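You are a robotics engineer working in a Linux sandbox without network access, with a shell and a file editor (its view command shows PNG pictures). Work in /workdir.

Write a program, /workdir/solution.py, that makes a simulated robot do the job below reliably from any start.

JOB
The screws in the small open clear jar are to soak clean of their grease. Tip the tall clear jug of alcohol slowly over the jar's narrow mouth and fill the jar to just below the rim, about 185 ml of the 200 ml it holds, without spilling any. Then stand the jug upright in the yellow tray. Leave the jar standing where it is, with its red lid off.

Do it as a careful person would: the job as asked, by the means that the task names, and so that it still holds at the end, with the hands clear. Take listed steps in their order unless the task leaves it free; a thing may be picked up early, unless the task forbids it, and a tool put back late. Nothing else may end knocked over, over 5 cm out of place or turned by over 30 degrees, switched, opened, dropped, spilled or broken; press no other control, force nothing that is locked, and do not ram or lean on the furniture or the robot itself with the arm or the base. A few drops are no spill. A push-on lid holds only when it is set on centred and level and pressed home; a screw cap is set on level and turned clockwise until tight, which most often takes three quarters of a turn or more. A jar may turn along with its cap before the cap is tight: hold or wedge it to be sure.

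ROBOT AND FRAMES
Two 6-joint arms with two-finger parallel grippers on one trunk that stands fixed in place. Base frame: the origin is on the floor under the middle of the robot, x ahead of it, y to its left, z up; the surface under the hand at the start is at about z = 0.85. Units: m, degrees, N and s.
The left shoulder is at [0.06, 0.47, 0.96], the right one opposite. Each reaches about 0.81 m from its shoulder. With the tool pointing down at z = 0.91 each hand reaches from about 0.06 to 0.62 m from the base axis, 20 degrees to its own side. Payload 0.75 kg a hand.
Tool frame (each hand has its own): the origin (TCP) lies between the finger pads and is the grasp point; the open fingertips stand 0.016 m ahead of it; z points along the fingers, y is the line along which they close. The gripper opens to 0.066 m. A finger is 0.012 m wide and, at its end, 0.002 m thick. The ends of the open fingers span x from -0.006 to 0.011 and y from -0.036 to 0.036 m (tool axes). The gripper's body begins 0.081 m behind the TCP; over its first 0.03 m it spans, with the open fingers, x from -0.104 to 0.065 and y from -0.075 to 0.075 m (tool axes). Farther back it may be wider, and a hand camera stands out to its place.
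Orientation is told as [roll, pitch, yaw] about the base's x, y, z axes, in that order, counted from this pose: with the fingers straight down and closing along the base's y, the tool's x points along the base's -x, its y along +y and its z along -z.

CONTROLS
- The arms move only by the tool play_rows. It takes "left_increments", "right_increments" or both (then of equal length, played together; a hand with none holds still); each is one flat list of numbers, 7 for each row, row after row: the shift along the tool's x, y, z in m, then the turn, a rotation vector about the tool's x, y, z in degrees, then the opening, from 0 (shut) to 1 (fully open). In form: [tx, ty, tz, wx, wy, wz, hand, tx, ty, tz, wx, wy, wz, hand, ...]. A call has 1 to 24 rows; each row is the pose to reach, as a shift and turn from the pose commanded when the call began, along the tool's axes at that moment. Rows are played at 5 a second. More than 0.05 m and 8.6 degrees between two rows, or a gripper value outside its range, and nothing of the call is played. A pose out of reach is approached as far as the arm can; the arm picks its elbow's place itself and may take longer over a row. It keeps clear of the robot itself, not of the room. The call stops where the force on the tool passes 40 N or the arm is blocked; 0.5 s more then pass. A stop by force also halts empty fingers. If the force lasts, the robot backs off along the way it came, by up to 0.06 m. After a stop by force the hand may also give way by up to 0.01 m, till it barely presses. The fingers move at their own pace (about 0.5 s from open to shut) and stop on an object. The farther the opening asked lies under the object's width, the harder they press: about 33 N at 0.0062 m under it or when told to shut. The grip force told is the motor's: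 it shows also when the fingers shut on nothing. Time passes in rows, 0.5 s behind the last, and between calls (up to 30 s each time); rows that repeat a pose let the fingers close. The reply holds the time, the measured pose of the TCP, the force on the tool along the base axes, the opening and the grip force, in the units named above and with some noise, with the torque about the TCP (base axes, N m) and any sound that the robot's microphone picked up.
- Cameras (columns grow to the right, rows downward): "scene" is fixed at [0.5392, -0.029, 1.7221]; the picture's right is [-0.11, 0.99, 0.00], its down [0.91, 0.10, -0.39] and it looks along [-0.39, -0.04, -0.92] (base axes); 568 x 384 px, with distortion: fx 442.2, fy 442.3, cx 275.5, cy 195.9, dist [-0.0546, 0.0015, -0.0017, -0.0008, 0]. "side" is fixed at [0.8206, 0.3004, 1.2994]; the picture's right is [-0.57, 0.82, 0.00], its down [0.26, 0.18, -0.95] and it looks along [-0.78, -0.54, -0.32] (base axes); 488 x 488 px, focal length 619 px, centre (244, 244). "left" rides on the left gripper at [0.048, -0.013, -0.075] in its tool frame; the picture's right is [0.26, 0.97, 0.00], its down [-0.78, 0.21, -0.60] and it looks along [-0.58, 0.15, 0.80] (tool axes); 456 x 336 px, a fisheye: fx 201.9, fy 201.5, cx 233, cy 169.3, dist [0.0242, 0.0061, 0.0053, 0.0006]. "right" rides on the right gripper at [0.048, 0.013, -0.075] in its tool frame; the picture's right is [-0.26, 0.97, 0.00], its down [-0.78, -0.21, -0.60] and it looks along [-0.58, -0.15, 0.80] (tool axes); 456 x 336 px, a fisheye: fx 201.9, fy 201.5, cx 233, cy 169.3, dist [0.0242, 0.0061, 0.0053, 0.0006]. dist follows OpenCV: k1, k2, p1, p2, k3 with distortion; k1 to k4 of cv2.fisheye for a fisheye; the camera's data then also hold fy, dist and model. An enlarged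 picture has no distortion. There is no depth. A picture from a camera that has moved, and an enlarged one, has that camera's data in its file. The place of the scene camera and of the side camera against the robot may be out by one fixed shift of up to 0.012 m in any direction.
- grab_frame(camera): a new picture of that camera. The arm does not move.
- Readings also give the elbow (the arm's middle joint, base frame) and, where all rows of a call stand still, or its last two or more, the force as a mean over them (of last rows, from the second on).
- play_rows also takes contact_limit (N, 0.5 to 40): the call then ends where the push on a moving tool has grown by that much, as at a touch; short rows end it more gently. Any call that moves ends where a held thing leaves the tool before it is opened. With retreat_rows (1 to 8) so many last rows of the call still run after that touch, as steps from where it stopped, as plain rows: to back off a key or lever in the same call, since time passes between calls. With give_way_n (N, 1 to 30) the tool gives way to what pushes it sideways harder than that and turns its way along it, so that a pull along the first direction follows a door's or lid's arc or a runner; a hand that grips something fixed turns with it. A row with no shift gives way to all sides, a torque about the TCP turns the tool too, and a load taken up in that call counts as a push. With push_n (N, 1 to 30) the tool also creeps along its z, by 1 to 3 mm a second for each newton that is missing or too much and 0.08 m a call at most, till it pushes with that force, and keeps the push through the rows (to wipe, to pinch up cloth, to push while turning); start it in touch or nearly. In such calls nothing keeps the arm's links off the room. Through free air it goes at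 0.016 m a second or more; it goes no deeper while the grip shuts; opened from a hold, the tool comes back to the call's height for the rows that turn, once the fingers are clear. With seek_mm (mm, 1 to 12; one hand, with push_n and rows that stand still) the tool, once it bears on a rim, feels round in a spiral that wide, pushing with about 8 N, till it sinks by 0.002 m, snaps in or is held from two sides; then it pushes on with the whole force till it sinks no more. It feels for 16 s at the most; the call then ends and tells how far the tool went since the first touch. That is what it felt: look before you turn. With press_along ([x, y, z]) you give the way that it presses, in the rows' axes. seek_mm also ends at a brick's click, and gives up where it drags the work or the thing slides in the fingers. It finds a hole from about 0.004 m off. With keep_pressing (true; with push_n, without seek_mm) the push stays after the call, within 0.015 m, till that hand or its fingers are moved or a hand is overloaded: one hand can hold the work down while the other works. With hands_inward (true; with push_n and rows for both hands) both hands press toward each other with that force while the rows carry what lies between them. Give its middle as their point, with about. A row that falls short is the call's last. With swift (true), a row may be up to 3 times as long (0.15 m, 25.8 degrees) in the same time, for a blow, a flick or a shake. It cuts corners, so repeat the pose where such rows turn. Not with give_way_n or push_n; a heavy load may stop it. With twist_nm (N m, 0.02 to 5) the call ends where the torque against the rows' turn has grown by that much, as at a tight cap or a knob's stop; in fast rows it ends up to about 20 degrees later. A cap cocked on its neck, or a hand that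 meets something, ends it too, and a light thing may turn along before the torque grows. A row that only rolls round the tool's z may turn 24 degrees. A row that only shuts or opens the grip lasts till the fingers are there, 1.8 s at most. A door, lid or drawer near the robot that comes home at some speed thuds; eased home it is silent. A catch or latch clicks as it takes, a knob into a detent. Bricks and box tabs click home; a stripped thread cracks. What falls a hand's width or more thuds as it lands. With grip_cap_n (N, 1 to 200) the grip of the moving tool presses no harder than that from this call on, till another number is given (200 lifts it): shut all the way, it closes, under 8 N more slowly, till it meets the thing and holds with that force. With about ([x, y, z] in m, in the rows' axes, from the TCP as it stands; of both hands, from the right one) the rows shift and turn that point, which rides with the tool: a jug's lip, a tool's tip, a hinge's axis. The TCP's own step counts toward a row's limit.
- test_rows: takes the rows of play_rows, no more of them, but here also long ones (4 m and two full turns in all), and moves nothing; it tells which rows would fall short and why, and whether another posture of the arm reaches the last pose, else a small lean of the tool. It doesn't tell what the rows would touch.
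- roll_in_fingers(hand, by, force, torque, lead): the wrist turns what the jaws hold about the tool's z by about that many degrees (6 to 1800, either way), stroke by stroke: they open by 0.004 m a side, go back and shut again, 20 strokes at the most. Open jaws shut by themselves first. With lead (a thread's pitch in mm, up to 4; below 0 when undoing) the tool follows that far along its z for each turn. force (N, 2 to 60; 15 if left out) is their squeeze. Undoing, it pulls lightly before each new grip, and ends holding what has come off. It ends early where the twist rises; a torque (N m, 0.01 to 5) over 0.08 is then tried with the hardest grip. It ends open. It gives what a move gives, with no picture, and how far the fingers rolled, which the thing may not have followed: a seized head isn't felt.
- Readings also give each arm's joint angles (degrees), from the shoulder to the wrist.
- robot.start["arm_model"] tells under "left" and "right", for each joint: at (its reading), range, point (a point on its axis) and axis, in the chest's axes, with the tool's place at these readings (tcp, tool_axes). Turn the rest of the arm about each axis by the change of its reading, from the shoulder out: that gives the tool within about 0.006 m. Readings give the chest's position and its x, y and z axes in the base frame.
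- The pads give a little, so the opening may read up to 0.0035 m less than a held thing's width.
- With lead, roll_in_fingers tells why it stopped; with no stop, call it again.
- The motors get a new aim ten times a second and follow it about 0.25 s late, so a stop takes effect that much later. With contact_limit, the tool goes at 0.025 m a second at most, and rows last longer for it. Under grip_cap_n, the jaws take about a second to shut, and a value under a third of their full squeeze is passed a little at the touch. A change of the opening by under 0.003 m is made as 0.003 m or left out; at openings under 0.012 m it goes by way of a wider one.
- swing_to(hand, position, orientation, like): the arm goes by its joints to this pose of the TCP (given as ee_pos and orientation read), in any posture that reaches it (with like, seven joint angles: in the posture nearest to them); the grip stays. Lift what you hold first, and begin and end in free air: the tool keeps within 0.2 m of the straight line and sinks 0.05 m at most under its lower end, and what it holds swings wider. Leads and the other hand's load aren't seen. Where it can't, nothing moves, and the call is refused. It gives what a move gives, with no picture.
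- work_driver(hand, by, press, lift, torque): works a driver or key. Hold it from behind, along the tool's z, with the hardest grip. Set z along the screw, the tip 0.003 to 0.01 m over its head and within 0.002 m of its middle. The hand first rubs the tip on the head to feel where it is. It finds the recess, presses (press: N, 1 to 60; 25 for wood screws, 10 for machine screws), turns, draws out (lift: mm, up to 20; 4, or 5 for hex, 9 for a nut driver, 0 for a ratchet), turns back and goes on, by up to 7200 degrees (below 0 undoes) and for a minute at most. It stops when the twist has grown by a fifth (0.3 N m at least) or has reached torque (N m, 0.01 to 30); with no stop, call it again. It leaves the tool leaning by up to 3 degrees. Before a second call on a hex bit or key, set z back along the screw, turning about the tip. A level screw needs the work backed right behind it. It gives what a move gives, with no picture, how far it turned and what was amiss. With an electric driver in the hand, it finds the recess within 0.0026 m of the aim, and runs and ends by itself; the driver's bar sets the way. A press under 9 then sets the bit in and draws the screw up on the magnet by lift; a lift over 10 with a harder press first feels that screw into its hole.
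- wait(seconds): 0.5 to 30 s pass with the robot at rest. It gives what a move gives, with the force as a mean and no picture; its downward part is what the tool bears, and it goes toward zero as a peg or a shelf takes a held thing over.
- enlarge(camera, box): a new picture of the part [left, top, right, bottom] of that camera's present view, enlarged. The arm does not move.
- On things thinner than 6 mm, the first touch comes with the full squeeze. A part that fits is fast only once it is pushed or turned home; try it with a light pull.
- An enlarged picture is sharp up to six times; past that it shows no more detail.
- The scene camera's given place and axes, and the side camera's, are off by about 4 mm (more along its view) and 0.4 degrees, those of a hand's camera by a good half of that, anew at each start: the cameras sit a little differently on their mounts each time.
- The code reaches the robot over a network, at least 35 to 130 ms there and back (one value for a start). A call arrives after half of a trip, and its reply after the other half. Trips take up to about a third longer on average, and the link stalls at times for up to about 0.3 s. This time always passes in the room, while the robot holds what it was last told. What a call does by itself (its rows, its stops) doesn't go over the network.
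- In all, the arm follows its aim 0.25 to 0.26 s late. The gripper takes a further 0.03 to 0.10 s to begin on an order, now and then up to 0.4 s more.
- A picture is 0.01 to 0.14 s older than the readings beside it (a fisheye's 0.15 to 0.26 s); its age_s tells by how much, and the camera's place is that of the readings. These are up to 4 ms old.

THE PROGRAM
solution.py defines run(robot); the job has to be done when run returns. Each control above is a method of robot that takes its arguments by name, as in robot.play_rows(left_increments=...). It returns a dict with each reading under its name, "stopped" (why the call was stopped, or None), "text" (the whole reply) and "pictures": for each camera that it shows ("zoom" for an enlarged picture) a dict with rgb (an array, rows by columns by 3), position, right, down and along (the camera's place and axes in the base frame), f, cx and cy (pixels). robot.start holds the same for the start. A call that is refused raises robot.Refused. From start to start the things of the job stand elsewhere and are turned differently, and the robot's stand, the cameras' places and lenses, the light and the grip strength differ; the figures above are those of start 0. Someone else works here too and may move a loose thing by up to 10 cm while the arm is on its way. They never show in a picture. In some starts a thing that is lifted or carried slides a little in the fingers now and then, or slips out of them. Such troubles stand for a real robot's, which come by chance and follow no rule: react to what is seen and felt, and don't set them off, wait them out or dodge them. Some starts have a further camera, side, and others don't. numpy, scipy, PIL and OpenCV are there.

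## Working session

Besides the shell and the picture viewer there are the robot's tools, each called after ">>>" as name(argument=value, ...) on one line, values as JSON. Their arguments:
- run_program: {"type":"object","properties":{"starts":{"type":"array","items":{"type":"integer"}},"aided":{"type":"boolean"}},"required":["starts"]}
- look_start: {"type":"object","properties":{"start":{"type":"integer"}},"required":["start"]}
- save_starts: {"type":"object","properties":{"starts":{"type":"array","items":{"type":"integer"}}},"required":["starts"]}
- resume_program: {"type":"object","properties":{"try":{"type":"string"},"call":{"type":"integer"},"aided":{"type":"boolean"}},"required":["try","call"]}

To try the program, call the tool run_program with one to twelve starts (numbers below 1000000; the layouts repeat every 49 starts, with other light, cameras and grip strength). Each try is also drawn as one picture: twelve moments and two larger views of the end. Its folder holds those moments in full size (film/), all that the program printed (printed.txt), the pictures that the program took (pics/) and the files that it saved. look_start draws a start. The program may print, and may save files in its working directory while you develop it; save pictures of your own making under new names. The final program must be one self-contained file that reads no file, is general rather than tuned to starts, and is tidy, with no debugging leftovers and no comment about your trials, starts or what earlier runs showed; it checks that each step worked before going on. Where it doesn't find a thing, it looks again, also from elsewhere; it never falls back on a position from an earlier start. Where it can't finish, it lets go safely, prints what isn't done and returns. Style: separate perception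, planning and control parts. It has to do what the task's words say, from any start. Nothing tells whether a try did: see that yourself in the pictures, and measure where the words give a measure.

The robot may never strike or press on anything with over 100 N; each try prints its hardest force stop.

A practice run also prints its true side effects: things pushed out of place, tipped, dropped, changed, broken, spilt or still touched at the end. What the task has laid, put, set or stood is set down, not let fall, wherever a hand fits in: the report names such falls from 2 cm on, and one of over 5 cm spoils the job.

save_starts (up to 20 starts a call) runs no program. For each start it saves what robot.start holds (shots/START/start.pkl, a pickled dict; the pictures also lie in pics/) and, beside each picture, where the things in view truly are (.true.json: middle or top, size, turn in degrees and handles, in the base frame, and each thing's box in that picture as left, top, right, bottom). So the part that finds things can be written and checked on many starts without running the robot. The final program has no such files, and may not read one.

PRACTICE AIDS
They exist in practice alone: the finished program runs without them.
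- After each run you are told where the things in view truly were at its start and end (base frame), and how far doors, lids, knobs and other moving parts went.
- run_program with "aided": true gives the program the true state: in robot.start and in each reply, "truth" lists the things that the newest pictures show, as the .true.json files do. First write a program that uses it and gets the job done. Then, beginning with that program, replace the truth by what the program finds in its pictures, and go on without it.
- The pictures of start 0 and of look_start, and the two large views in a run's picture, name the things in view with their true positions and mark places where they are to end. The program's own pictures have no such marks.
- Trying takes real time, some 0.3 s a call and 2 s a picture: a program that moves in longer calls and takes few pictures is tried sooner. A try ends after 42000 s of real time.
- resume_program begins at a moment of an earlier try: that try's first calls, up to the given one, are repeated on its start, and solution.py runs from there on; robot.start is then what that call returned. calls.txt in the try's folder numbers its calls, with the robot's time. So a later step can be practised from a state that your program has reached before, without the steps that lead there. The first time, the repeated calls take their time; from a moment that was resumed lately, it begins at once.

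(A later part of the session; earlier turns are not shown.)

```bash
cd /workdir; cat src/f_*
```

```text
# ================================================================ planning: holding and carrying the jug

YAWS = np.arange(-180.0, 180.0, 10.0)
FINGERS_CLEAR = 0.026
JUG_HULL = np.vstack([cylinder_points([(-0.5 * JUG_HEIGHT, JUG_RIM_R), (-JUG_HEIGHT, JUG_FOOT_R)]), -JUG_HEIGHT * UP])
JUG_BALLS, JUG_BALL_RADII = np.outer([-0.02, -0.06, -0.10], UP), np.full(3, 0.045)


def jug_pose(lip, yaw, tilt, up=UP):
    """The jug with its lip at a point, tipped by tilt towards the direction yaw. Its x axis points at the lip."""
    R = turn_onto(UP, up) @ turn(UP, yaw) @ turn([0, 1, 0], tilt)
    return pose(R, lip - JUG_RIM_R * R[..., :, 0])


def lip_of(jug, up):
    """The lowest point of the tipped jug's rim."""
    return origin(jug) + JUG_RIM_R * unit(dot(axis_of(jug), up) * axis_of(jug) - up)


def facing(ring, jug):
    """The ring's pose, turned about its axis till x points the way the jug is tipped."""
    up = axis_of(ring)
    aside = unit(np.cross(up, axis_of(jug)))
    return pose(np.column_stack([np.cross(aside, up), aside, up]), origin(ring))


def lip_state(ring, jug):
    """How far the lip lies ahead of, beside and above the ring's centre, and the jug's tilt."""
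    up = axis_of(ring)
    return np.append(apply(inverse(facing(ring, jug)), lip_of(jug, up)), angle_between(up, axis_of(jug)))


def ring_for(state, jug, up):
    """The ring's pose that puts the jug into a lip state, with its axis as near to up as that allows."""
    up = turn(np.cross(axis_of(jug), up), state[3]) @ axis_of(jug)
    ring = facing(standing(np.zeros(3), up), jug)
    return shifted(ring, lip_of(jug, up) - apply(ring, state[:3]))


def jar_gap(jug, jar):
    """The gap between the jug and the jar whose ring is centred at jar."""
    p = apply(inverse(jug), JAR_POINTS + jar)
    beside = norm(p[..., :2]) - JUG_RIM_R - JUG_TAPER * p[..., 2]
    beyond = np.maximum(p[..., 2], -JUG_HEIGHT - p[..., 2])
    outside = np.hypot(np.maximum(beside, 0), np.maximum(beyond, 0))
    return (outside + np.minimum(np.maximum(beside, beyond), 0)).min(-1)


class Grip:
    """How an arm holds the jug: held is the jug's pose in the tool frame, up is the vertical as that arm reads it."""

    def __init__(self, links, held, up=UP):
        self.links, self.held, self.up = links, held, up

    @classmethod
    def pinch(cls, links, lean, surface=0.054, up=UP):
        """A pinch on the wall as deep as it stays dry, with the jug on the side that the hand's camera sees best.

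        Leaning the fingers along the wall gains reach, but holds less steadily.
        """
        depth = float(np.clip(surface - 0.020, 0.018, 0.034 - 0.0003 * lean))
        x, y = links.side * np.array([0, 1.0, 0]), links.side * np.array([1.0, 0, 0])
        R = turn([0, 1, 0], -np.degrees(JUG_TAPER)) @ np.column_stack([x, y, -UP]) @ turn([0, 1, 0], -lean)
        radius = JUG_RIM_R - JUG_WALL / 2 - JUG_TAPER * depth
        pads = 0.004 + 0.4 * depth * np.tan(np.radians(lean))
        return cls(links, inverse(pose(R, [-radius, 0, -depth] - pads * x)), up)

    def skewed(self, skew):
        """The same hold, with the lip this far round the rim from the point opposite the fingers."""
        opposite = azimuth(self.links.side * self.held[1, :3])
        return Grip(self.links, self.held @ pose(turn(UP, opposite + skew), np.zeros(3)), self.up)

    def depth(self):
        """How far below the rim the fingers hold."""
        return float(-origin(inverse(self.held))[2])

    def tool(self, jug):
        return jug @ inverse(self.held)

    def ease(self, jug):
        return self.links.ease(self.tool(jug))

    def balls(self, jug):
        """Centres and radii of balls that enclose the arm and the jug."""
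        return (np.concatenate([self.links.balls(self.tool(jug)), apply(jug, JUG_BALLS)], -2),
                np.append(ARM_RADII, JUG_BALL_RADII))

    def stand(self, places):
        """For each place of its rim's centre, the standing jug's pose that this grip reaches best, and the ease."""
        places = np.atleast_2d(places)
        jugs = pose(turn_onto(UP, self.up) @ turn(UP, YAWS), places[:, None])
        tools = self.tool(jugs)
        ease = np.minimum(self.links.ease(tools), self.links.ease(shifted(tools, (self.depth() + FINGERS_CLEAR) * UP)))
        best = (np.minimum(ease, 25) - np.abs(self.links.joints(tools)[..., 5])).argmax(1)
        return jugs[np.arange(len(places)), best], ease[np.arange(len(places)), best]

    def stance(self, jug):
        """The wrist's place with the jug's yaw, tilt and roll."""
        angles = Rotation.from_matrix(turn_onto(self.up, UP) @ jug[:3, :3]).as_euler("ZYX", degrees=True)
        return np.append(self.links.wrist(self.tool(jug)), angles)

    def jug_at(self, stances):
        R = Rotation.from_euler("ZYX", stances[..., 3:].reshape(-1, 3), degrees=True).as_matrix()
        R = turn_onto(UP, self.up) @ R.reshape(stances.shape[:-1] + (3, 3)) @ self.held[:3, :3].T
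        return pose(R, stances[..., :3] + self.links.hand * R[..., :, 2]) @ self.held


def reaching_pinch(links, lean, surface, jug):
    """The pinch on a standing jug with the least lean, from a given one on, that is within reach; or None."""
    for more in (0, 4, 8, 12):
        grip = Grip.pinch(links, lean + more, surface)
        if links.ease(shifted(grip.tool(jug), np.outer([0, grip.depth() + FINGERS_CLEAR], UP))).min() > 2:
            return grip
    return None


def plan_carry(grip, start, goal, jar, headroom, other_arm):
    """Tool poses that take the held jug between two poses clear of the bench, the jar and the other arm, or None.

    headroom(jugs) tells how much lower the jug could safely be. The way is a cubic curve, improved by random trials,
    that keeps the jug as low and as upright as it can: that is where a slip does least harm.
    """
    a, b = grip.stance(start), grip.stance(goal)
    twists = np.degrees([grip.links.joints(grip.tool(jug))[5] for jug in (start, goal)])
    expected = wrapped(grip.links.waist(grip.tool(goal)) - grip.links.waist(grip.tool(start))) - twists[1] + twists[0]
    b[3] = a[3] + expected + wrapped(b[3] - a[3] - expected)

    def along(inner, samples):
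        s = np.linspace(0, 1, samples)[:, None]
        return grip.jug_at((1 - s) ** 3 * a + 3 * s * (1 - s) * (np.hstack([1 - s, s]) @ inner) + s ** 3 * b)

    def short_of(values, wanted, slack):
        """By how much each way falls below what is wanted, or below what its ends allow."""
        return np.maximum(min(wanted, values[0, 0] - slack, values[0, -1] - slack) - values.min(1), 0)

    random, count, best = np.random.default_rng(0), 160, np.linspace(a, b, 4)[1:3]
    for spread in (1.0, 1.0, 0.5, 0.3, 0.15):
        sizes = np.linspace(0, spread, count)[:, None, None] * np.append([0.16] * 3, 0.7 * np.abs(b - a)[3:])
        inner = best + random.uniform(-1, 1, (count, 2, 6)) * sizes
        inner[..., 3:] = np.clip(inner[..., 3:], np.minimum(a, b)[3:], np.maximum(a, b)[3:])
        jugs = along(inner, 25)
        ease = grip.ease(jugs)
        faults = (short_of(ease, LEAST_EASE, 0.5) / 500 + short_of(headroom(jugs), 0.0, 0.001) +
                  short_of(jar_gap(jugs, jar), 0.03, 0.002) +
                  short_of(ball_gap(*grip.balls(jugs), other_arm, ARM_RADII), 0.03, 0.005))
        feet = apply(jugs, -JUG_HEIGHT * UP)
        harm = feet[:, 1:, 2] - TABLE_Z + 0.001 * angle_between(axis_of(jugs[:, 1:]), grip.up)
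        steps = np.diff(feet, axis=1)
        cost = ((norm(steps) * (1 + 25 * harm)).sum(1) + 2 * norm(np.diff(steps, axis=1)).sum(1) +
                0.02 * short_of(ease, 2 * PLAN_EASE, 0.0) + 100 * faults)
        best, fault = inner[cost.argmin()], faults[cost.argmin()]
    return grip.tool(along(best, 80)) if fault < 0.003 else None


# ================================================================ planning: the pour

STAGE_TILT, LAST_TILT = 28.0, 82.0
STAGE_FOOT_Z = TABLE_Z + JAR_HEIGHT + 0.022
WALL_CLEARANCE = 0.003
AIM_AFTER_BRIM, AIM_AHEAD = [2.0, 7.0], [0.001, -0.003]
LINE_UP = ((5.5, 0.008), (3.5, 0.0))
ONSET_RATE, ONSET_TILT, TIP_RATE = 8.0, 3.0, 4.0
CUT_OFF = eased(4)
CUT_OFF_TILT, CUT_OFF_RISE = 11.0, 0.004
FLOW_PER_SQUARE_DEGREE, CLING_TILT = 1.2, 1.8
SKEW_COSTS = {0: 0.0, 20: 0.1, -20: 0.1, 35: 0.35, -35: 0.35, 50: 0.8, -50: 0.8}


def pouring_pose(ring, yaw, tilt, brim, raised=0.0):
    """The jug at a tilt over the jar, its wall just clear of the jar's rim.

    brim is the tilt at which the liquid first reaches the lip. The first thin flow clings to the wall and runs
    back along it, a full flow leaps forward, so the lip starts beyond the mouth's middle and then draws back.
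    """
    up, tilt = axis_of(ring), np.asarray(tilt, float)
    ahead = np.interp(tilt - brim, AIM_AFTER_BRIM, AIM_AHEAD)
    slope = np.radians(90 - tilt) - JUG_TAPER
    height = RING_TO_MOUTH + (JAR_NECK_R + ahead) * np.tan(slope) + WALL_CLEARANCE / np.cos(slope) + raised
    lip = origin(ring) + ahead[..., None] * (heading(yaw) @ turn_onto(UP, up).T) + height[..., None] * up
    return jug_pose(lip, yaw, tilt, up)


def portion_tilts(start, brim, peak):
    """The jug's tilt in each row of one portion: up to the peak, or as far as one call gets, and back.

    A mere trickle breaks up into spray, so the flow is started and cut off promptly and kept steady in between.
    """
    flowing = np.clip(brim + ONSET_TILT, start, peak)
    times = np.cumsum([0, (flowing - start) / ONSET_RATE, (peak - flowing) / TIP_RATE])
    duration = min(times[-1], (ROWS_PER_CALL - len(CUT_OFF)) / ROWS_PER_SECOND)
    rows = max(2, round(duration * ROWS_PER_SECOND))
    tilts = np.interp(np.linspace(0, duration, rows + 1)[1:], times, [start, flowing, peak])
    return np.append(tilts, tilts[-1] - CUT_OFF_TILT * CUT_OFF)


def poured(volume, tilts):
    """Millilitres that leave the jug along rows of tilts: its lip is a weir, with the head given by the tilt."""
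    left, steps = volume, 4
    for tilt in np.interp(np.arange(0.5 / steps, len(tilts) - 1, 1 / steps), np.arange(len(tilts)), tilts):
        head = max(tilt - tilt_holding(left), CLING_TILT)
        left -= FLOW_PER_SQUARE_DEGREE * (head ** 2 - CLING_TILT ** 2) / (steps * ROWS_PER_SECOND)
    return volume - left


def plan_portion(ring, yaw, volume, start, wanted):
    """The jug's pose in each row of a portion of so many millilitres."""
    brim = tilt_holding(volume)
    low, high = max(start, brim), LAST_TILT + 4
    for _ in range(12):
        peak = (low + high) / 2
        tilts = portion_tilts(start, brim, peak)
        low, high = (peak, high) if poured(volume, [start, *tilts]) < wanted else (low, peak)
    back = np.append(np.zeros(len(tilts) - len(CUT_OFF)), CUT_OFF)
    return pouring_pose(ring, yaw, tilts, brim + (tilts - brim) * back, CUT_OFF_RISE * back)


def approach_pose(ring, yaw, brim):
    """The jug over the jar, not yet pouring, with room for what is not yet known precisely."""
    return pouring_pose(ring, yaw, brim - 7, brim, 0.022)


def stage_pose(grip, jar, yaw):
    """Where the slightly tipped jug waits: above the jar's height and as near to the jar as the arm reaches."""
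    lip = jar - 0.03 * heading(yaw)
    lip[2] = STAGE_FOOT_Z + JUG_HEIGHT * np.cos(np.radians(STAGE_TILT))
    inwards = heading(azimuth(grip.links.shoulder - jar))
    jugs = jug_pose(lip + np.arange(0, 0.2, 0.01)[:, None] * inwards, yaw, STAGE_TILT, grip.up)
    return jugs[np.minimum(grip.ease(jugs), PLAN_EASE + 4).argmax()]


def watching_poses(links, jar, yaw):
    """Tool poses, each with a cost, from which the other hand sees the jar's neck and the jug from the side.

    The hand is upside down, so that its camera lies low, and looks through the gap between its open fingers.
    """
    bearing, distance, pitch = mesh([-130, -115, -100, -85, -70, -55, 55, 70, 85, 100, 115, 130],
                                    [0.23, 0.27, 0.31, 0.35, 0.39], [10, 18, 26]).T
    back = np.cos(np.radians(16)) * heading(yaw + bearing) + np.sin(np.radians(16)) * UP
    eyes = jar + 0.015 * UP + distance[:, None] * back
    sight = unit(jar + 0.015 * UP - 0.03 * heading(yaw) - eyes) @ turn(UP, -8 * links.side).T
    y = unit(np.cross(UP, sight))
    z = (turn(y, pitch) @ sight[:, :, None])[..., 0]
    R = np.stack([np.cross(y, z), y, z], -1)
    cost = 0.4 * ((np.abs(bearing) - 90) / 30) ** 2 + 4 * (distance - 0.23) + 0.015 * (pitch - 10)
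    return pose(R, eyes - R @ links.camera), cost


def plan_watch(links, grip, jugs, jar, yaw):
    """The best pose for the watching hand while the jug goes through these poses, with its cost; or None."""
    poses, cost = watching_poses(links, jar, yaw)
    balls, radii = grip.balls(jugs)
    eyes = apply(poses, links.camera)
    sight = np.linspace(jar + 0.01 * UP, eyes, 12, axis=1)
    hand = len(HAND_BALLS)
    usable = ((links.ease(poses) >= PLAN_EASE) &
              (ball_gap(links.balls(poses)[:, None], ARM_RADII, balls, radii).min(1) > 0.035) &
              (ball_gap(sight[:, None], np.zeros(12), balls[:, :hand], radii[:hand]).min(1) > 0.005))
    for i in sorted(np.flatnonzero(usable), key=lambda i: cost[i]):
        way = links.balls(links.by_joints(links.tool(PARK_JOINTS), poses[i], 14))
        if ball_gap(way, ARM_RADII, balls[0], radii).min() > 0.03 and (way[..., 2] - ARM_RADII).min() > TABLE_Z + 0.09:
            return poses[i], cost[i]
    return None


class PourPlan:
    def __init__(self, cost, yaw, skew, stage, watch):
        self.cost, self.yaw, self.skew, self.stage, self.watch = cost, yaw, skew, stage, watch


def plan_pour(grip, watcher, jar, brim, room, least_ease, failed_yaws=()):
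    """The best direction in which to pour with this grip, or None. room(points) tells how free the bench is."""
    ring, tilts = standing(jar, grip.up), np.linspace(brim - 3, LAST_TILT, 8)
    jugs = np.array([[approach_pose(ring, yaw, brim), *pouring_pose(ring, yaw, tilts, brim)] for yaw in YAWS])
    costs = []
    for skew, skew_cost in SKEW_COSTS.items():
        tools = grip.skewed(skew).tool(jugs)
        ease = grip.links.ease(tools).min(1)
        joint_steps = np.degrees(np.abs(np.diff(grip.links.joints(tools[:, 1:]), axis=1))).max((1, 2))
        costs.append(np.where(ease >= least_ease, skew_cost + 0.06 * np.maximum(20 - ease, 0), np.inf) +
                     0.25 * np.maximum(joint_steps / (tilts[1] - tilts[0]) - 1.3, 0) ** 2)
    crowded = np.maximum(1 - room(apply(jugs[:, 1], [JUG_FOOT_R, 0, -JUG_HEIGHT])) / 0.035, 0)
    failures = sum(np.abs(wrapped(YAWS - failed)) < 15 for failed in failed_yaws)
    skews, costs = np.array(list(SKEW_COSTS))[np.argmin(costs, 0)], np.min(costs, 0) + 1.2 * crowded + 2 * failures
    best = None
    for i in np.argsort(costs):
        if costs[i] < (best.cost if best else np.inf):
            skewed = grip.skewed(skews[i])
            stage = stage_pose(skewed, jar, YAWS[i])
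            watch = plan_watch(watcher, skewed, np.array([stage, *jugs[i, ::2]]), jar, YAWS[i])
            if watch and (best is None or costs[i] + watch[1] < best.cost):
                best = PourPlan(costs[i] + watch[1], YAWS[i], skews[i], stage, watch[0])
    return best


# ================================================================ planning: which hand does what

TAKING_COSTS = {0: 0.0, 10: 0.1, 20: 0.3, 30: 1.0, 38: 4.0}
POURING_COSTS = {0: 0.0, 10: 0.2, 20: 1.4}
STEADY_LEAN, RELAY_COST = 22, 1.3
LOW_LIFT, HIGH_LIFT = 0.022, 0.052


class Bench:
    """Where things stand: the centres of the jug's rim and the jar's ring, the tray's pose and the clutter."""

    def __init__(self, jug, jar, tray, clutter, overview):
        self.jug, self.jar, self.tray, self.clutter, self.overview = jug, jar, tray, clutter, overview

    def in_tray(self, place, margin):
        """Whether the jug, standing at a place, keeps this far from the tray's sides."""
        return bool((np.abs(apply(inverse(self.tray), place)[:2]) < TRAY_HALF - JUG_FOOT_R - margin).all())

    def headroom(self, jugs):
        """How much lower the carried jug could be: it may pass low over bare bench top, higher over the rest."""
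        points = apply(jugs, JUG_HULL)
        beside_tray = (np.abs((points - origin(self.tray)) @ self.tray[:3, :2]) - TRAY_HALF).max(-1)
        lift = np.interp(np.minimum(self.clutter.room(points), beside_tray), [0.012, 0.03], [HIGH_LIFT, LOW_LIFT])
        return (points[..., 2] - TABLE_Z - lift).min(-1)

    def free_spots(self):
        """Places (of the jug's rim) on bare bench top where the jug may be stood for a while, each with a cost."""
        spots = mesh(np.arange(0.32, 0.58, 0.015), np.arange(-0.45, 0.46, 0.015), [TABLE_Z + JUG_HEIGHT])
        room = np.minimum(self.clutter.room(spots), norm((spots - self.jar)[:, :2]) - JAR_BODY_R - 0.015)
        free = room > JUG_FOOT_R + 0.016
        return spots[free], 30 * np.maximum(0.072 - room[free], 0)


def tray_spots(tray):
    """Places (of the jug's rim) for the jug standing in the tray, each with a cost."""
    shifts = mesh(np.linspace(-0.04, 0.04, 9), [-0.01, 0, 0.01], [JUG_HEIGHT + TRAY_FLOOR - TRAY_HEIGHT])
    return apply(tray, shifts), 4 * np.abs(shifts[:, 0]) + 30 * np.abs(shifts[:, 1])


def strain(ease):
    """What it costs to take or stand the jug with so little ease."""
    return np.where(ease >= LEAST_EASE, 0.02 * np.maximum(20 - ease, 0) + 0.4 * np.maximum(PLAN_EASE - ease, 0), np.inf)


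def best_stand(grip, spots, costs):
    """The jug's pose at the cheapest spot that the grip reaches, or None."""
    if not len(spots):
        return None
    jugs, ease = grip.stand(spots)
    costs = costs + strain(ease)
    return jugs[costs.argmin()] if np.isfinite(costs.min()) else None


class Leg:
    """One trip of the jug in one hand: whether it pours on the way, and whether it ends in the tray.

    If it does not, spot_costs tells how good each of the bench's free spots is for the legs that follow.
    """

    def __init__(self, cost, name, lean, pours, to_tray, spot_costs):
        self.cost, self.name, self.lean = cost, name, lean
        self.pours, self.to_tray, self.spot_costs = pours, to_tray, spot_costs


def plan_leg(linkages, bench, brim, filled, failures):
    """The first leg of the cheapest way to finish the job, handing the jug over on the bench if need be; or None.

    failures counts, for a hand with its lean, how often taking or pouring went wrong before.
    """
    spots, spot_costs = bench.free_spots()
    places = np.vstack([bench.jug, spots])
    spot_costs = np.append(np.inf, spot_costs + RELAY_COST)
    in_tray, tray_costs = tray_spots(bench.tray)
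    choices, taking, leaving, placing, pouring = [], [], [], [], []
    for links, other in (linkages, linkages[::-1]):
        for lean in TAKING_COSTS:
            grip, lifted, plan = Grip.pinch(links, lean), Grip.pinch(links, min(lean, STEADY_LEAN)), None
            choices.append((links.name, lean))
            taking.append(strain(grip.stand(places)[1]) + TAKING_COSTS[lean] + 0.7 * failures["take", links.name, lean])
            leaving.append(strain(lifted.stand(places)[1]))
            placing.append((tray_costs + strain(lifted.stand(in_tray)[1])).min())
            if lean in POURING_COSTS and not filled:
                plan = plan_pour(grip, other, bench.jar, brim, bench.clutter.room, LEAST_EASE + 4)
            pouring.append(plan.cost + POURING_COSTS[lean] + 2 * failures["pour", links.name, lean] if plan else np.inf)

    def with_relays(direct):
        """The least cost of going on from each hold, at once or by way of spots, and that from each spot."""
        onward = direct
        for _ in range(3):
            from_spot = spot_costs + (taking + onward[:, None]).min(0)
            onward = np.minimum(direct, (leaving + from_spot).min(1))
        return onward, from_spot[1:]

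    ending, to_finish = with_relays(np.array(placing))
    onward, to_pour = (ending, to_finish) if filled else with_relays(pouring + ending)
    costs = np.array(taking)[:, 0] + onward
    i = costs.argmin()
    if not np.isfinite(costs[i]):
        return None
    pours = pouring[i] + ending[i] <= onward[i]
    last = filled or pours
    return Leg(costs[i], *choices[i], pours, last and placing[i] <= ending[i], to_finish if last else to_pour)
```

```bash
cd /workdir; cat src/i_* src/k_*
```

```text
# ================================================================ control: the jug in a hand

OPEN, HALF_SHUT, SHUT = 0.7, 0.3, 0.0
STANDING_FIT, HELD_FIT, SURFACE_FOUND = 0.45, 0.36, 0.18
LEAST_GAP, LEAST_DEPTH = 0.001, 0.013
VOLUME_MARGIN = 4.0


class Carrier:
    """One arm picking up, carrying and setting down the jug.

    An arm's readings are a little off, so it works in its own frame: offset takes the bench's places there.
    """

    def __init__(self, arm, other, bench):
        self.arm, self.other, self.bench = arm, other, bench
        self.grip, self.quality, self.pinched, self.round_wall = None, 1.0, False, False
        self.offset, self.up_at_zero_waist, self.volume = np.zeros(3), UP, None

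    def holding(self):
        return self.pinched and self.arm.gap > LEAST_GAP

    def lost(self):
        return self.pinched and not self.holding()

    def jug(self):
        return self.arm.pose @ self.grip.held

    def up_at(self, tool):
        """The vertical as the arm reads it near a tool pose: its errors turn with the waist."""
        return turn(UP, self.arm.links.waist(tool)) @ self.up_at_zero_waist

    def headroom(self, jugs):
        return self.bench.headroom(shifted(jugs, -self.offset))

    def hovering(self, jug):
        """The jug's pose straight above another, as low as it may be carried there."""
        return shifted(jug, -self.headroom(jug) * UP)

    def sight_standing(self, jug, reach, lean):
        view = self.arm.look()
        jug, quality = fit_jug(view, jug, reach, reach, lean)
        if quality < STANDING_FIT:
            raise Setback("the jug is not where it stood")
        return view, jug

    def reach_for(self, lean):
        """Brings the open fingers above the jug's wall, and measures how much the jug holds if that shows."""
        arm, links = self.arm, self.arm.links
        self.grip = Grip.pinch(links, lean)
        jug = self.grip.stand(self.bench.jug)[0][0]
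        arm.opening = OPEN
        arm.swing(links.drawn_back(self.grip.tool(jug), 13))
        view, jug = self.sight_standing(jug, 0.035, 0.1)
        surfaces = [jug_surface(view, jug)]
        self.grip = reaching_pinch(links, lean, surfaces[0][0], jug)
        if self.grip is None:
            raise Setback("the jug is out of reach")
        arm.move(shifted(self.grip.tool(jug), (self.grip.depth() + FINGERS_CLEAR) * axis_of(jug)))
        view, jug = self.sight_standing(jug, 0.012, 0.05)
        surfaces.append(jug_surface(view, jug))
        depths, clearness = np.array(surfaces).T
        if clearness.max() > SURFACE_FOUND:
            self.volume = jug_volume(depths[clearness > 0.55 * clearness.max()].mean()) + VOLUME_MARGIN
        self.grip.up, self.offset = axis_of(jug), origin(jug) - self.bench.jug
        self.up_at_zero_waist = turn(UP, -links.waist(arm.pose)) @ axis_of(jug)
        return jug

    def pinch(self, jug):
        """Lowers the fingers round the standing jug's wall and closes them."""
        self.round_wall = True
        for _ in range(3):
            self.arm.move(self.grip.tool(jug), 0.05)
            _, jug = self.sight_standing(jug, 0.006, 0.02)
            if separation(self.arm.pose, self.grip.tool(jug))[0] < 0.003:
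                break
        self.grip = Grip(self.arm.links, inverse(self.arm.pose) @ jug, self.grip.up)
        self.arm.set_opening(HALF_SHUT, SHUT)
        self.pinched = True
        self.check_hold()

    def rise(self):
        """Lifts the jug till it is high enough to be carried."""
        for _ in range(3):
            if self.headroom(self.jug()) > -0.003:
                break
            self.arm.move(self.grip.tool(self.hovering(self.jug())), 0.04)
            self.track()

    def pick_up(self, lean, to_pour):
        jug = self.reach_for(lean)
        if to_pour and self.volume is None:
            raise Setback("the level in the jug does not show")
        self.pinch(jug)
        self.rise()
        self.check_hold()

    def track(self):
        """Takes note of how the jug sits in the fingers, and returns the picture that shows it."""
        if not self.holding():
            raise Slip("the jug is no longer in the fingers")
        view = self.arm.look()
        jug, quality = refine_jug(view, [self.jug()])
        if quality < self.quality - 0.05:
            jug, quality = search_held_jug(view, self.jug(), origin(self.arm.pose))
        if quality > HELD_FIT:
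            self.grip.held, self.quality = inverse(self.arm.pose) @ jug, quality
        return view

    def check_hold(self):
        view = self.track()
        if self.grip.depth() < LEAST_DEPTH:
            raise Slip("the jug has slid too far in the fingers")
        return view

    def carry(self, goal, checked=True):
        """Takes the jug to a pose, looking at it after each stretch; after a slide, the way is planned anew."""
        for _ in range(5):
            held = self.grip.held
            path = plan_carry(self.grip, self.jug(), goal, self.bench.jar + self.offset, self.headroom,
                              self.other.links.balls(self.other.pose))
            if path is None:
                raise Setback("there is no free way for the jug")
            for poses in stretches(path, 0.11, 22.0):
                self.arm.follow(poses)
                self.check_hold() if checked else self.track()
                if separation(held, self.grip.held)[0] > 0.008:
                    break
            if separation(self.arm.pose, path[-1])[0] < 0.02:
                return
            self.rise()
        raise Setback("the jug does not get to its place")

    def standing_at(self, spots, costs):
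        """The jug's pose, in this arm's frame, at the best of the bench's spots that it reaches."""
        jug = best_stand(self.grip, spots + self.offset, costs)
        if jug is None:
            raise Setback("there is no place for the jug within reach")
        self.grip.up = self.up_at(self.grip.tool(jug))
        return pose(turn_onto(axis_of(jug), self.grip.up) @ jug[:3, :3], origin(jug))

    def to_spot(self, costs=None, checked=True):
        """Carries the jug over a free spot of the bench, by default a near one."""
        spots, crowding = self.bench.free_spots()
        if costs is None:
            costs = crowding + 8 * norm(spots + self.offset - origin(self.jug()))
        jug = self.standing_at(spots, costs)
        self.carry(self.hovering(jug), checked)
        return jug

    def tray_moved(self):
        """Looks whether the tray has been moved, and takes its new place if that shows well enough."""
        view = take_picture(self.arm.robot, "scene")
        if newly_yellow(self.bench.overview, view, self.bench.jug) < 0.0008:
            return False
        self.bench.overview = view
        self.bench.tray, share = find_tray(view)
        if share < 0.8:
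            raise Setback("the tray is not where it stood")
        return True

    def to_tray(self):
        """Carries the jug over the tray."""
        self.tray_moved()
        for _ in range(3):
            jug = self.standing_at(*tray_spots(self.bench.tray))
            self.carry(self.hovering(jug), checked=False)
            if not self.tray_moved():
                return jug
        raise Setback("the tray does not stay in its place")

    def lower(self, up):
        """Lowers the jug in small steps till the arm trails because the jug stands."""
        arm, start, step = self.arm, self.arm.pose, 0.005
        for depth in np.arange(step, 0.06, step):
            before, aim = arm.pose, shifted(start, -depth * up)
            try:
                arm.follow(blend(shifted(aim, step * up), aim, np.arange(1, 4) / 3), in_free_air=False)
            except Stop:
                if depth < 0.012:
                    raise
                arm.move(before, 0.03)
                return
            trail, progress = (origin(arm.pose) - origin(aim)) @ up, (origin(before) - origin(arm.pose)) @ up
            if trail > 1.2 * step and progress < step / 2:
                return
        raise Setback("the jug does not come to stand")

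    def set_down(self, jug):
        """Stands the jug from above a standing pose, lets go and returns its place on the bench."""
        self.arm.move(self.grip.tool(shifted(jug, 0.016 * axis_of(jug))), 0.05)
        self.track()
        self.lower(axis_of(jug))
        place = origin(self.jug()) - self.offset
        self.let_go()
        return place

    def let_go(self):
        """Opens the fingers, unless the jug has left them, and draws them up out of the jug."""
        arm = self.arm
        if self.holding():
            arm.set_opening(0.15, OPEN)
        self.pinched = False
        arm.move(shifted(arm.pose, (self.grip.depth() + FINGERS_CLEAR) * self.grip.up), 0.05)
        self.round_wall = False
        arm.move(arm.links.drawn_back(arm.pose, 8), 0.12)
# ================================================================ control: the job

MOST_LEGS, MOST_SETBACKS = 14, 7


class Job:
    def __init__(self, robot):
        self.robot = robot
        self.arms = {name: Arm(robot, name) for name in ("left", "right")}
        self.filling, self.in_tray, self.dropped = Filling(), False, False
        self.brim, self.hints, self.failures, self.carrier = tilt_holding(290.0), [], Counter(), None

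    def ended(self):
        return self.filling.ended() and self.in_tray

    def step(self):
        """Looks over the bench and, unless the job has ended, takes the jug one leg further."""
        arms = list(self.arms.values())
        bench = survey(self.robot, arms, self.hints)
        self.in_tray = bench.in_tray(bench.jug, -0.008)
        if self.ended():
            return
        leg = plan_leg([arm.links for arm in arms], bench, self.brim, self.filling.ended(), self.failures)
        if leg is None:
            raise Setback("no hand reaches far enough")
        other = next(arm for arm in arms if arm.name != leg.name)
        self.carrier, self.in_tray = Carrier(self.arms[leg.name], other, bench), False
        self.travel(leg, self.carrier)

    def travel(self, leg, carrier):
        """Picks the jug up, pours if the leg says so, and stands it; what fails is noted for the next plan."""
        part = "take"
        try:
            carrier.pick_up(leg.lean, leg.pours)
            self.brim = tilt_holding(carrier.volume) if carrier.volume else self.brim
            if leg.pours:
                part = "pour"
                Pour(carrier, self.filling).run()
                part = "take"
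            self.hints = [carrier.set_down(carrier.to_tray() if leg.to_tray else carrier.to_spot(leg.spot_costs))]
        except Setback as setback:
            self.failures[part, leg.name, leg.lean] += not (isinstance(setback, Slip) or carrier.lost())
            raise

    def free_hands(self):
        """Stands a jug that is still held on the bench and draws the fingers out; tells whether that worked."""
        carrier = self.carrier
        for _ in range(3):
            self.dropped = self.dropped or bool(carrier and carrier.lost())
            try:
                if carrier and carrier.holding():
                    carrier.other.park()
                    carrier.arm.recover()
                    carrier.track()
                    carrier.rise()
                    self.hints = [carrier.set_down(carrier.to_spot(checked=False))]
                elif carrier and carrier.round_wall:
                    self.hints = [origin(carrier.jug()) * [1, 1, 0] + (TABLE_Z + JUG_HEIGHT) * UP]
                    carrier.let_go()
                for arm in self.arms.values():
                    arm.park()
                return True
            except Setback as setback:
                print("The hands are not yet free, because", setback)
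        return False

    def report(self):
        filling, amount = self.filling, f"about {self.filling.ml:.0f} ml"
        faults = [text for holds, text in (
            (not filling.full(), f"Not done: the jar holds only {amount}."),
            (filling.run_out and not filling.full(), "The jug has no more to give."),
            (filling.ml > BRIMFUL_ML, "Not as asked: the jar is full to the brim and may have run over."),
            (not filling.seen, f"Not confirmed: the level in the jar did not show; {amount} is only reckoned."),
            (self.dropped, "Not as asked: the jug slipped out of the fingers, and alcohol may have been spilt."),
            (not self.in_tray, "Not done: the jug is not seen standing in the tray.")) if holds]
        print("\n".join(faults) or f"Done: the jar holds {amount} and the jug stands in the tray.")


def run(robot):
    job, setbacks = Job(robot), 0
    for _ in range(MOST_LEGS):
        try:
            job.step()
        except Setback as setback:
            print("A step failed, because", setback)
            setbacks += 1
            if not job.free_hands() or setbacks == MOST_SETBACKS:
                break
        if job.ended():
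            break
    else:
        job.free_hands()
    job.report()
```

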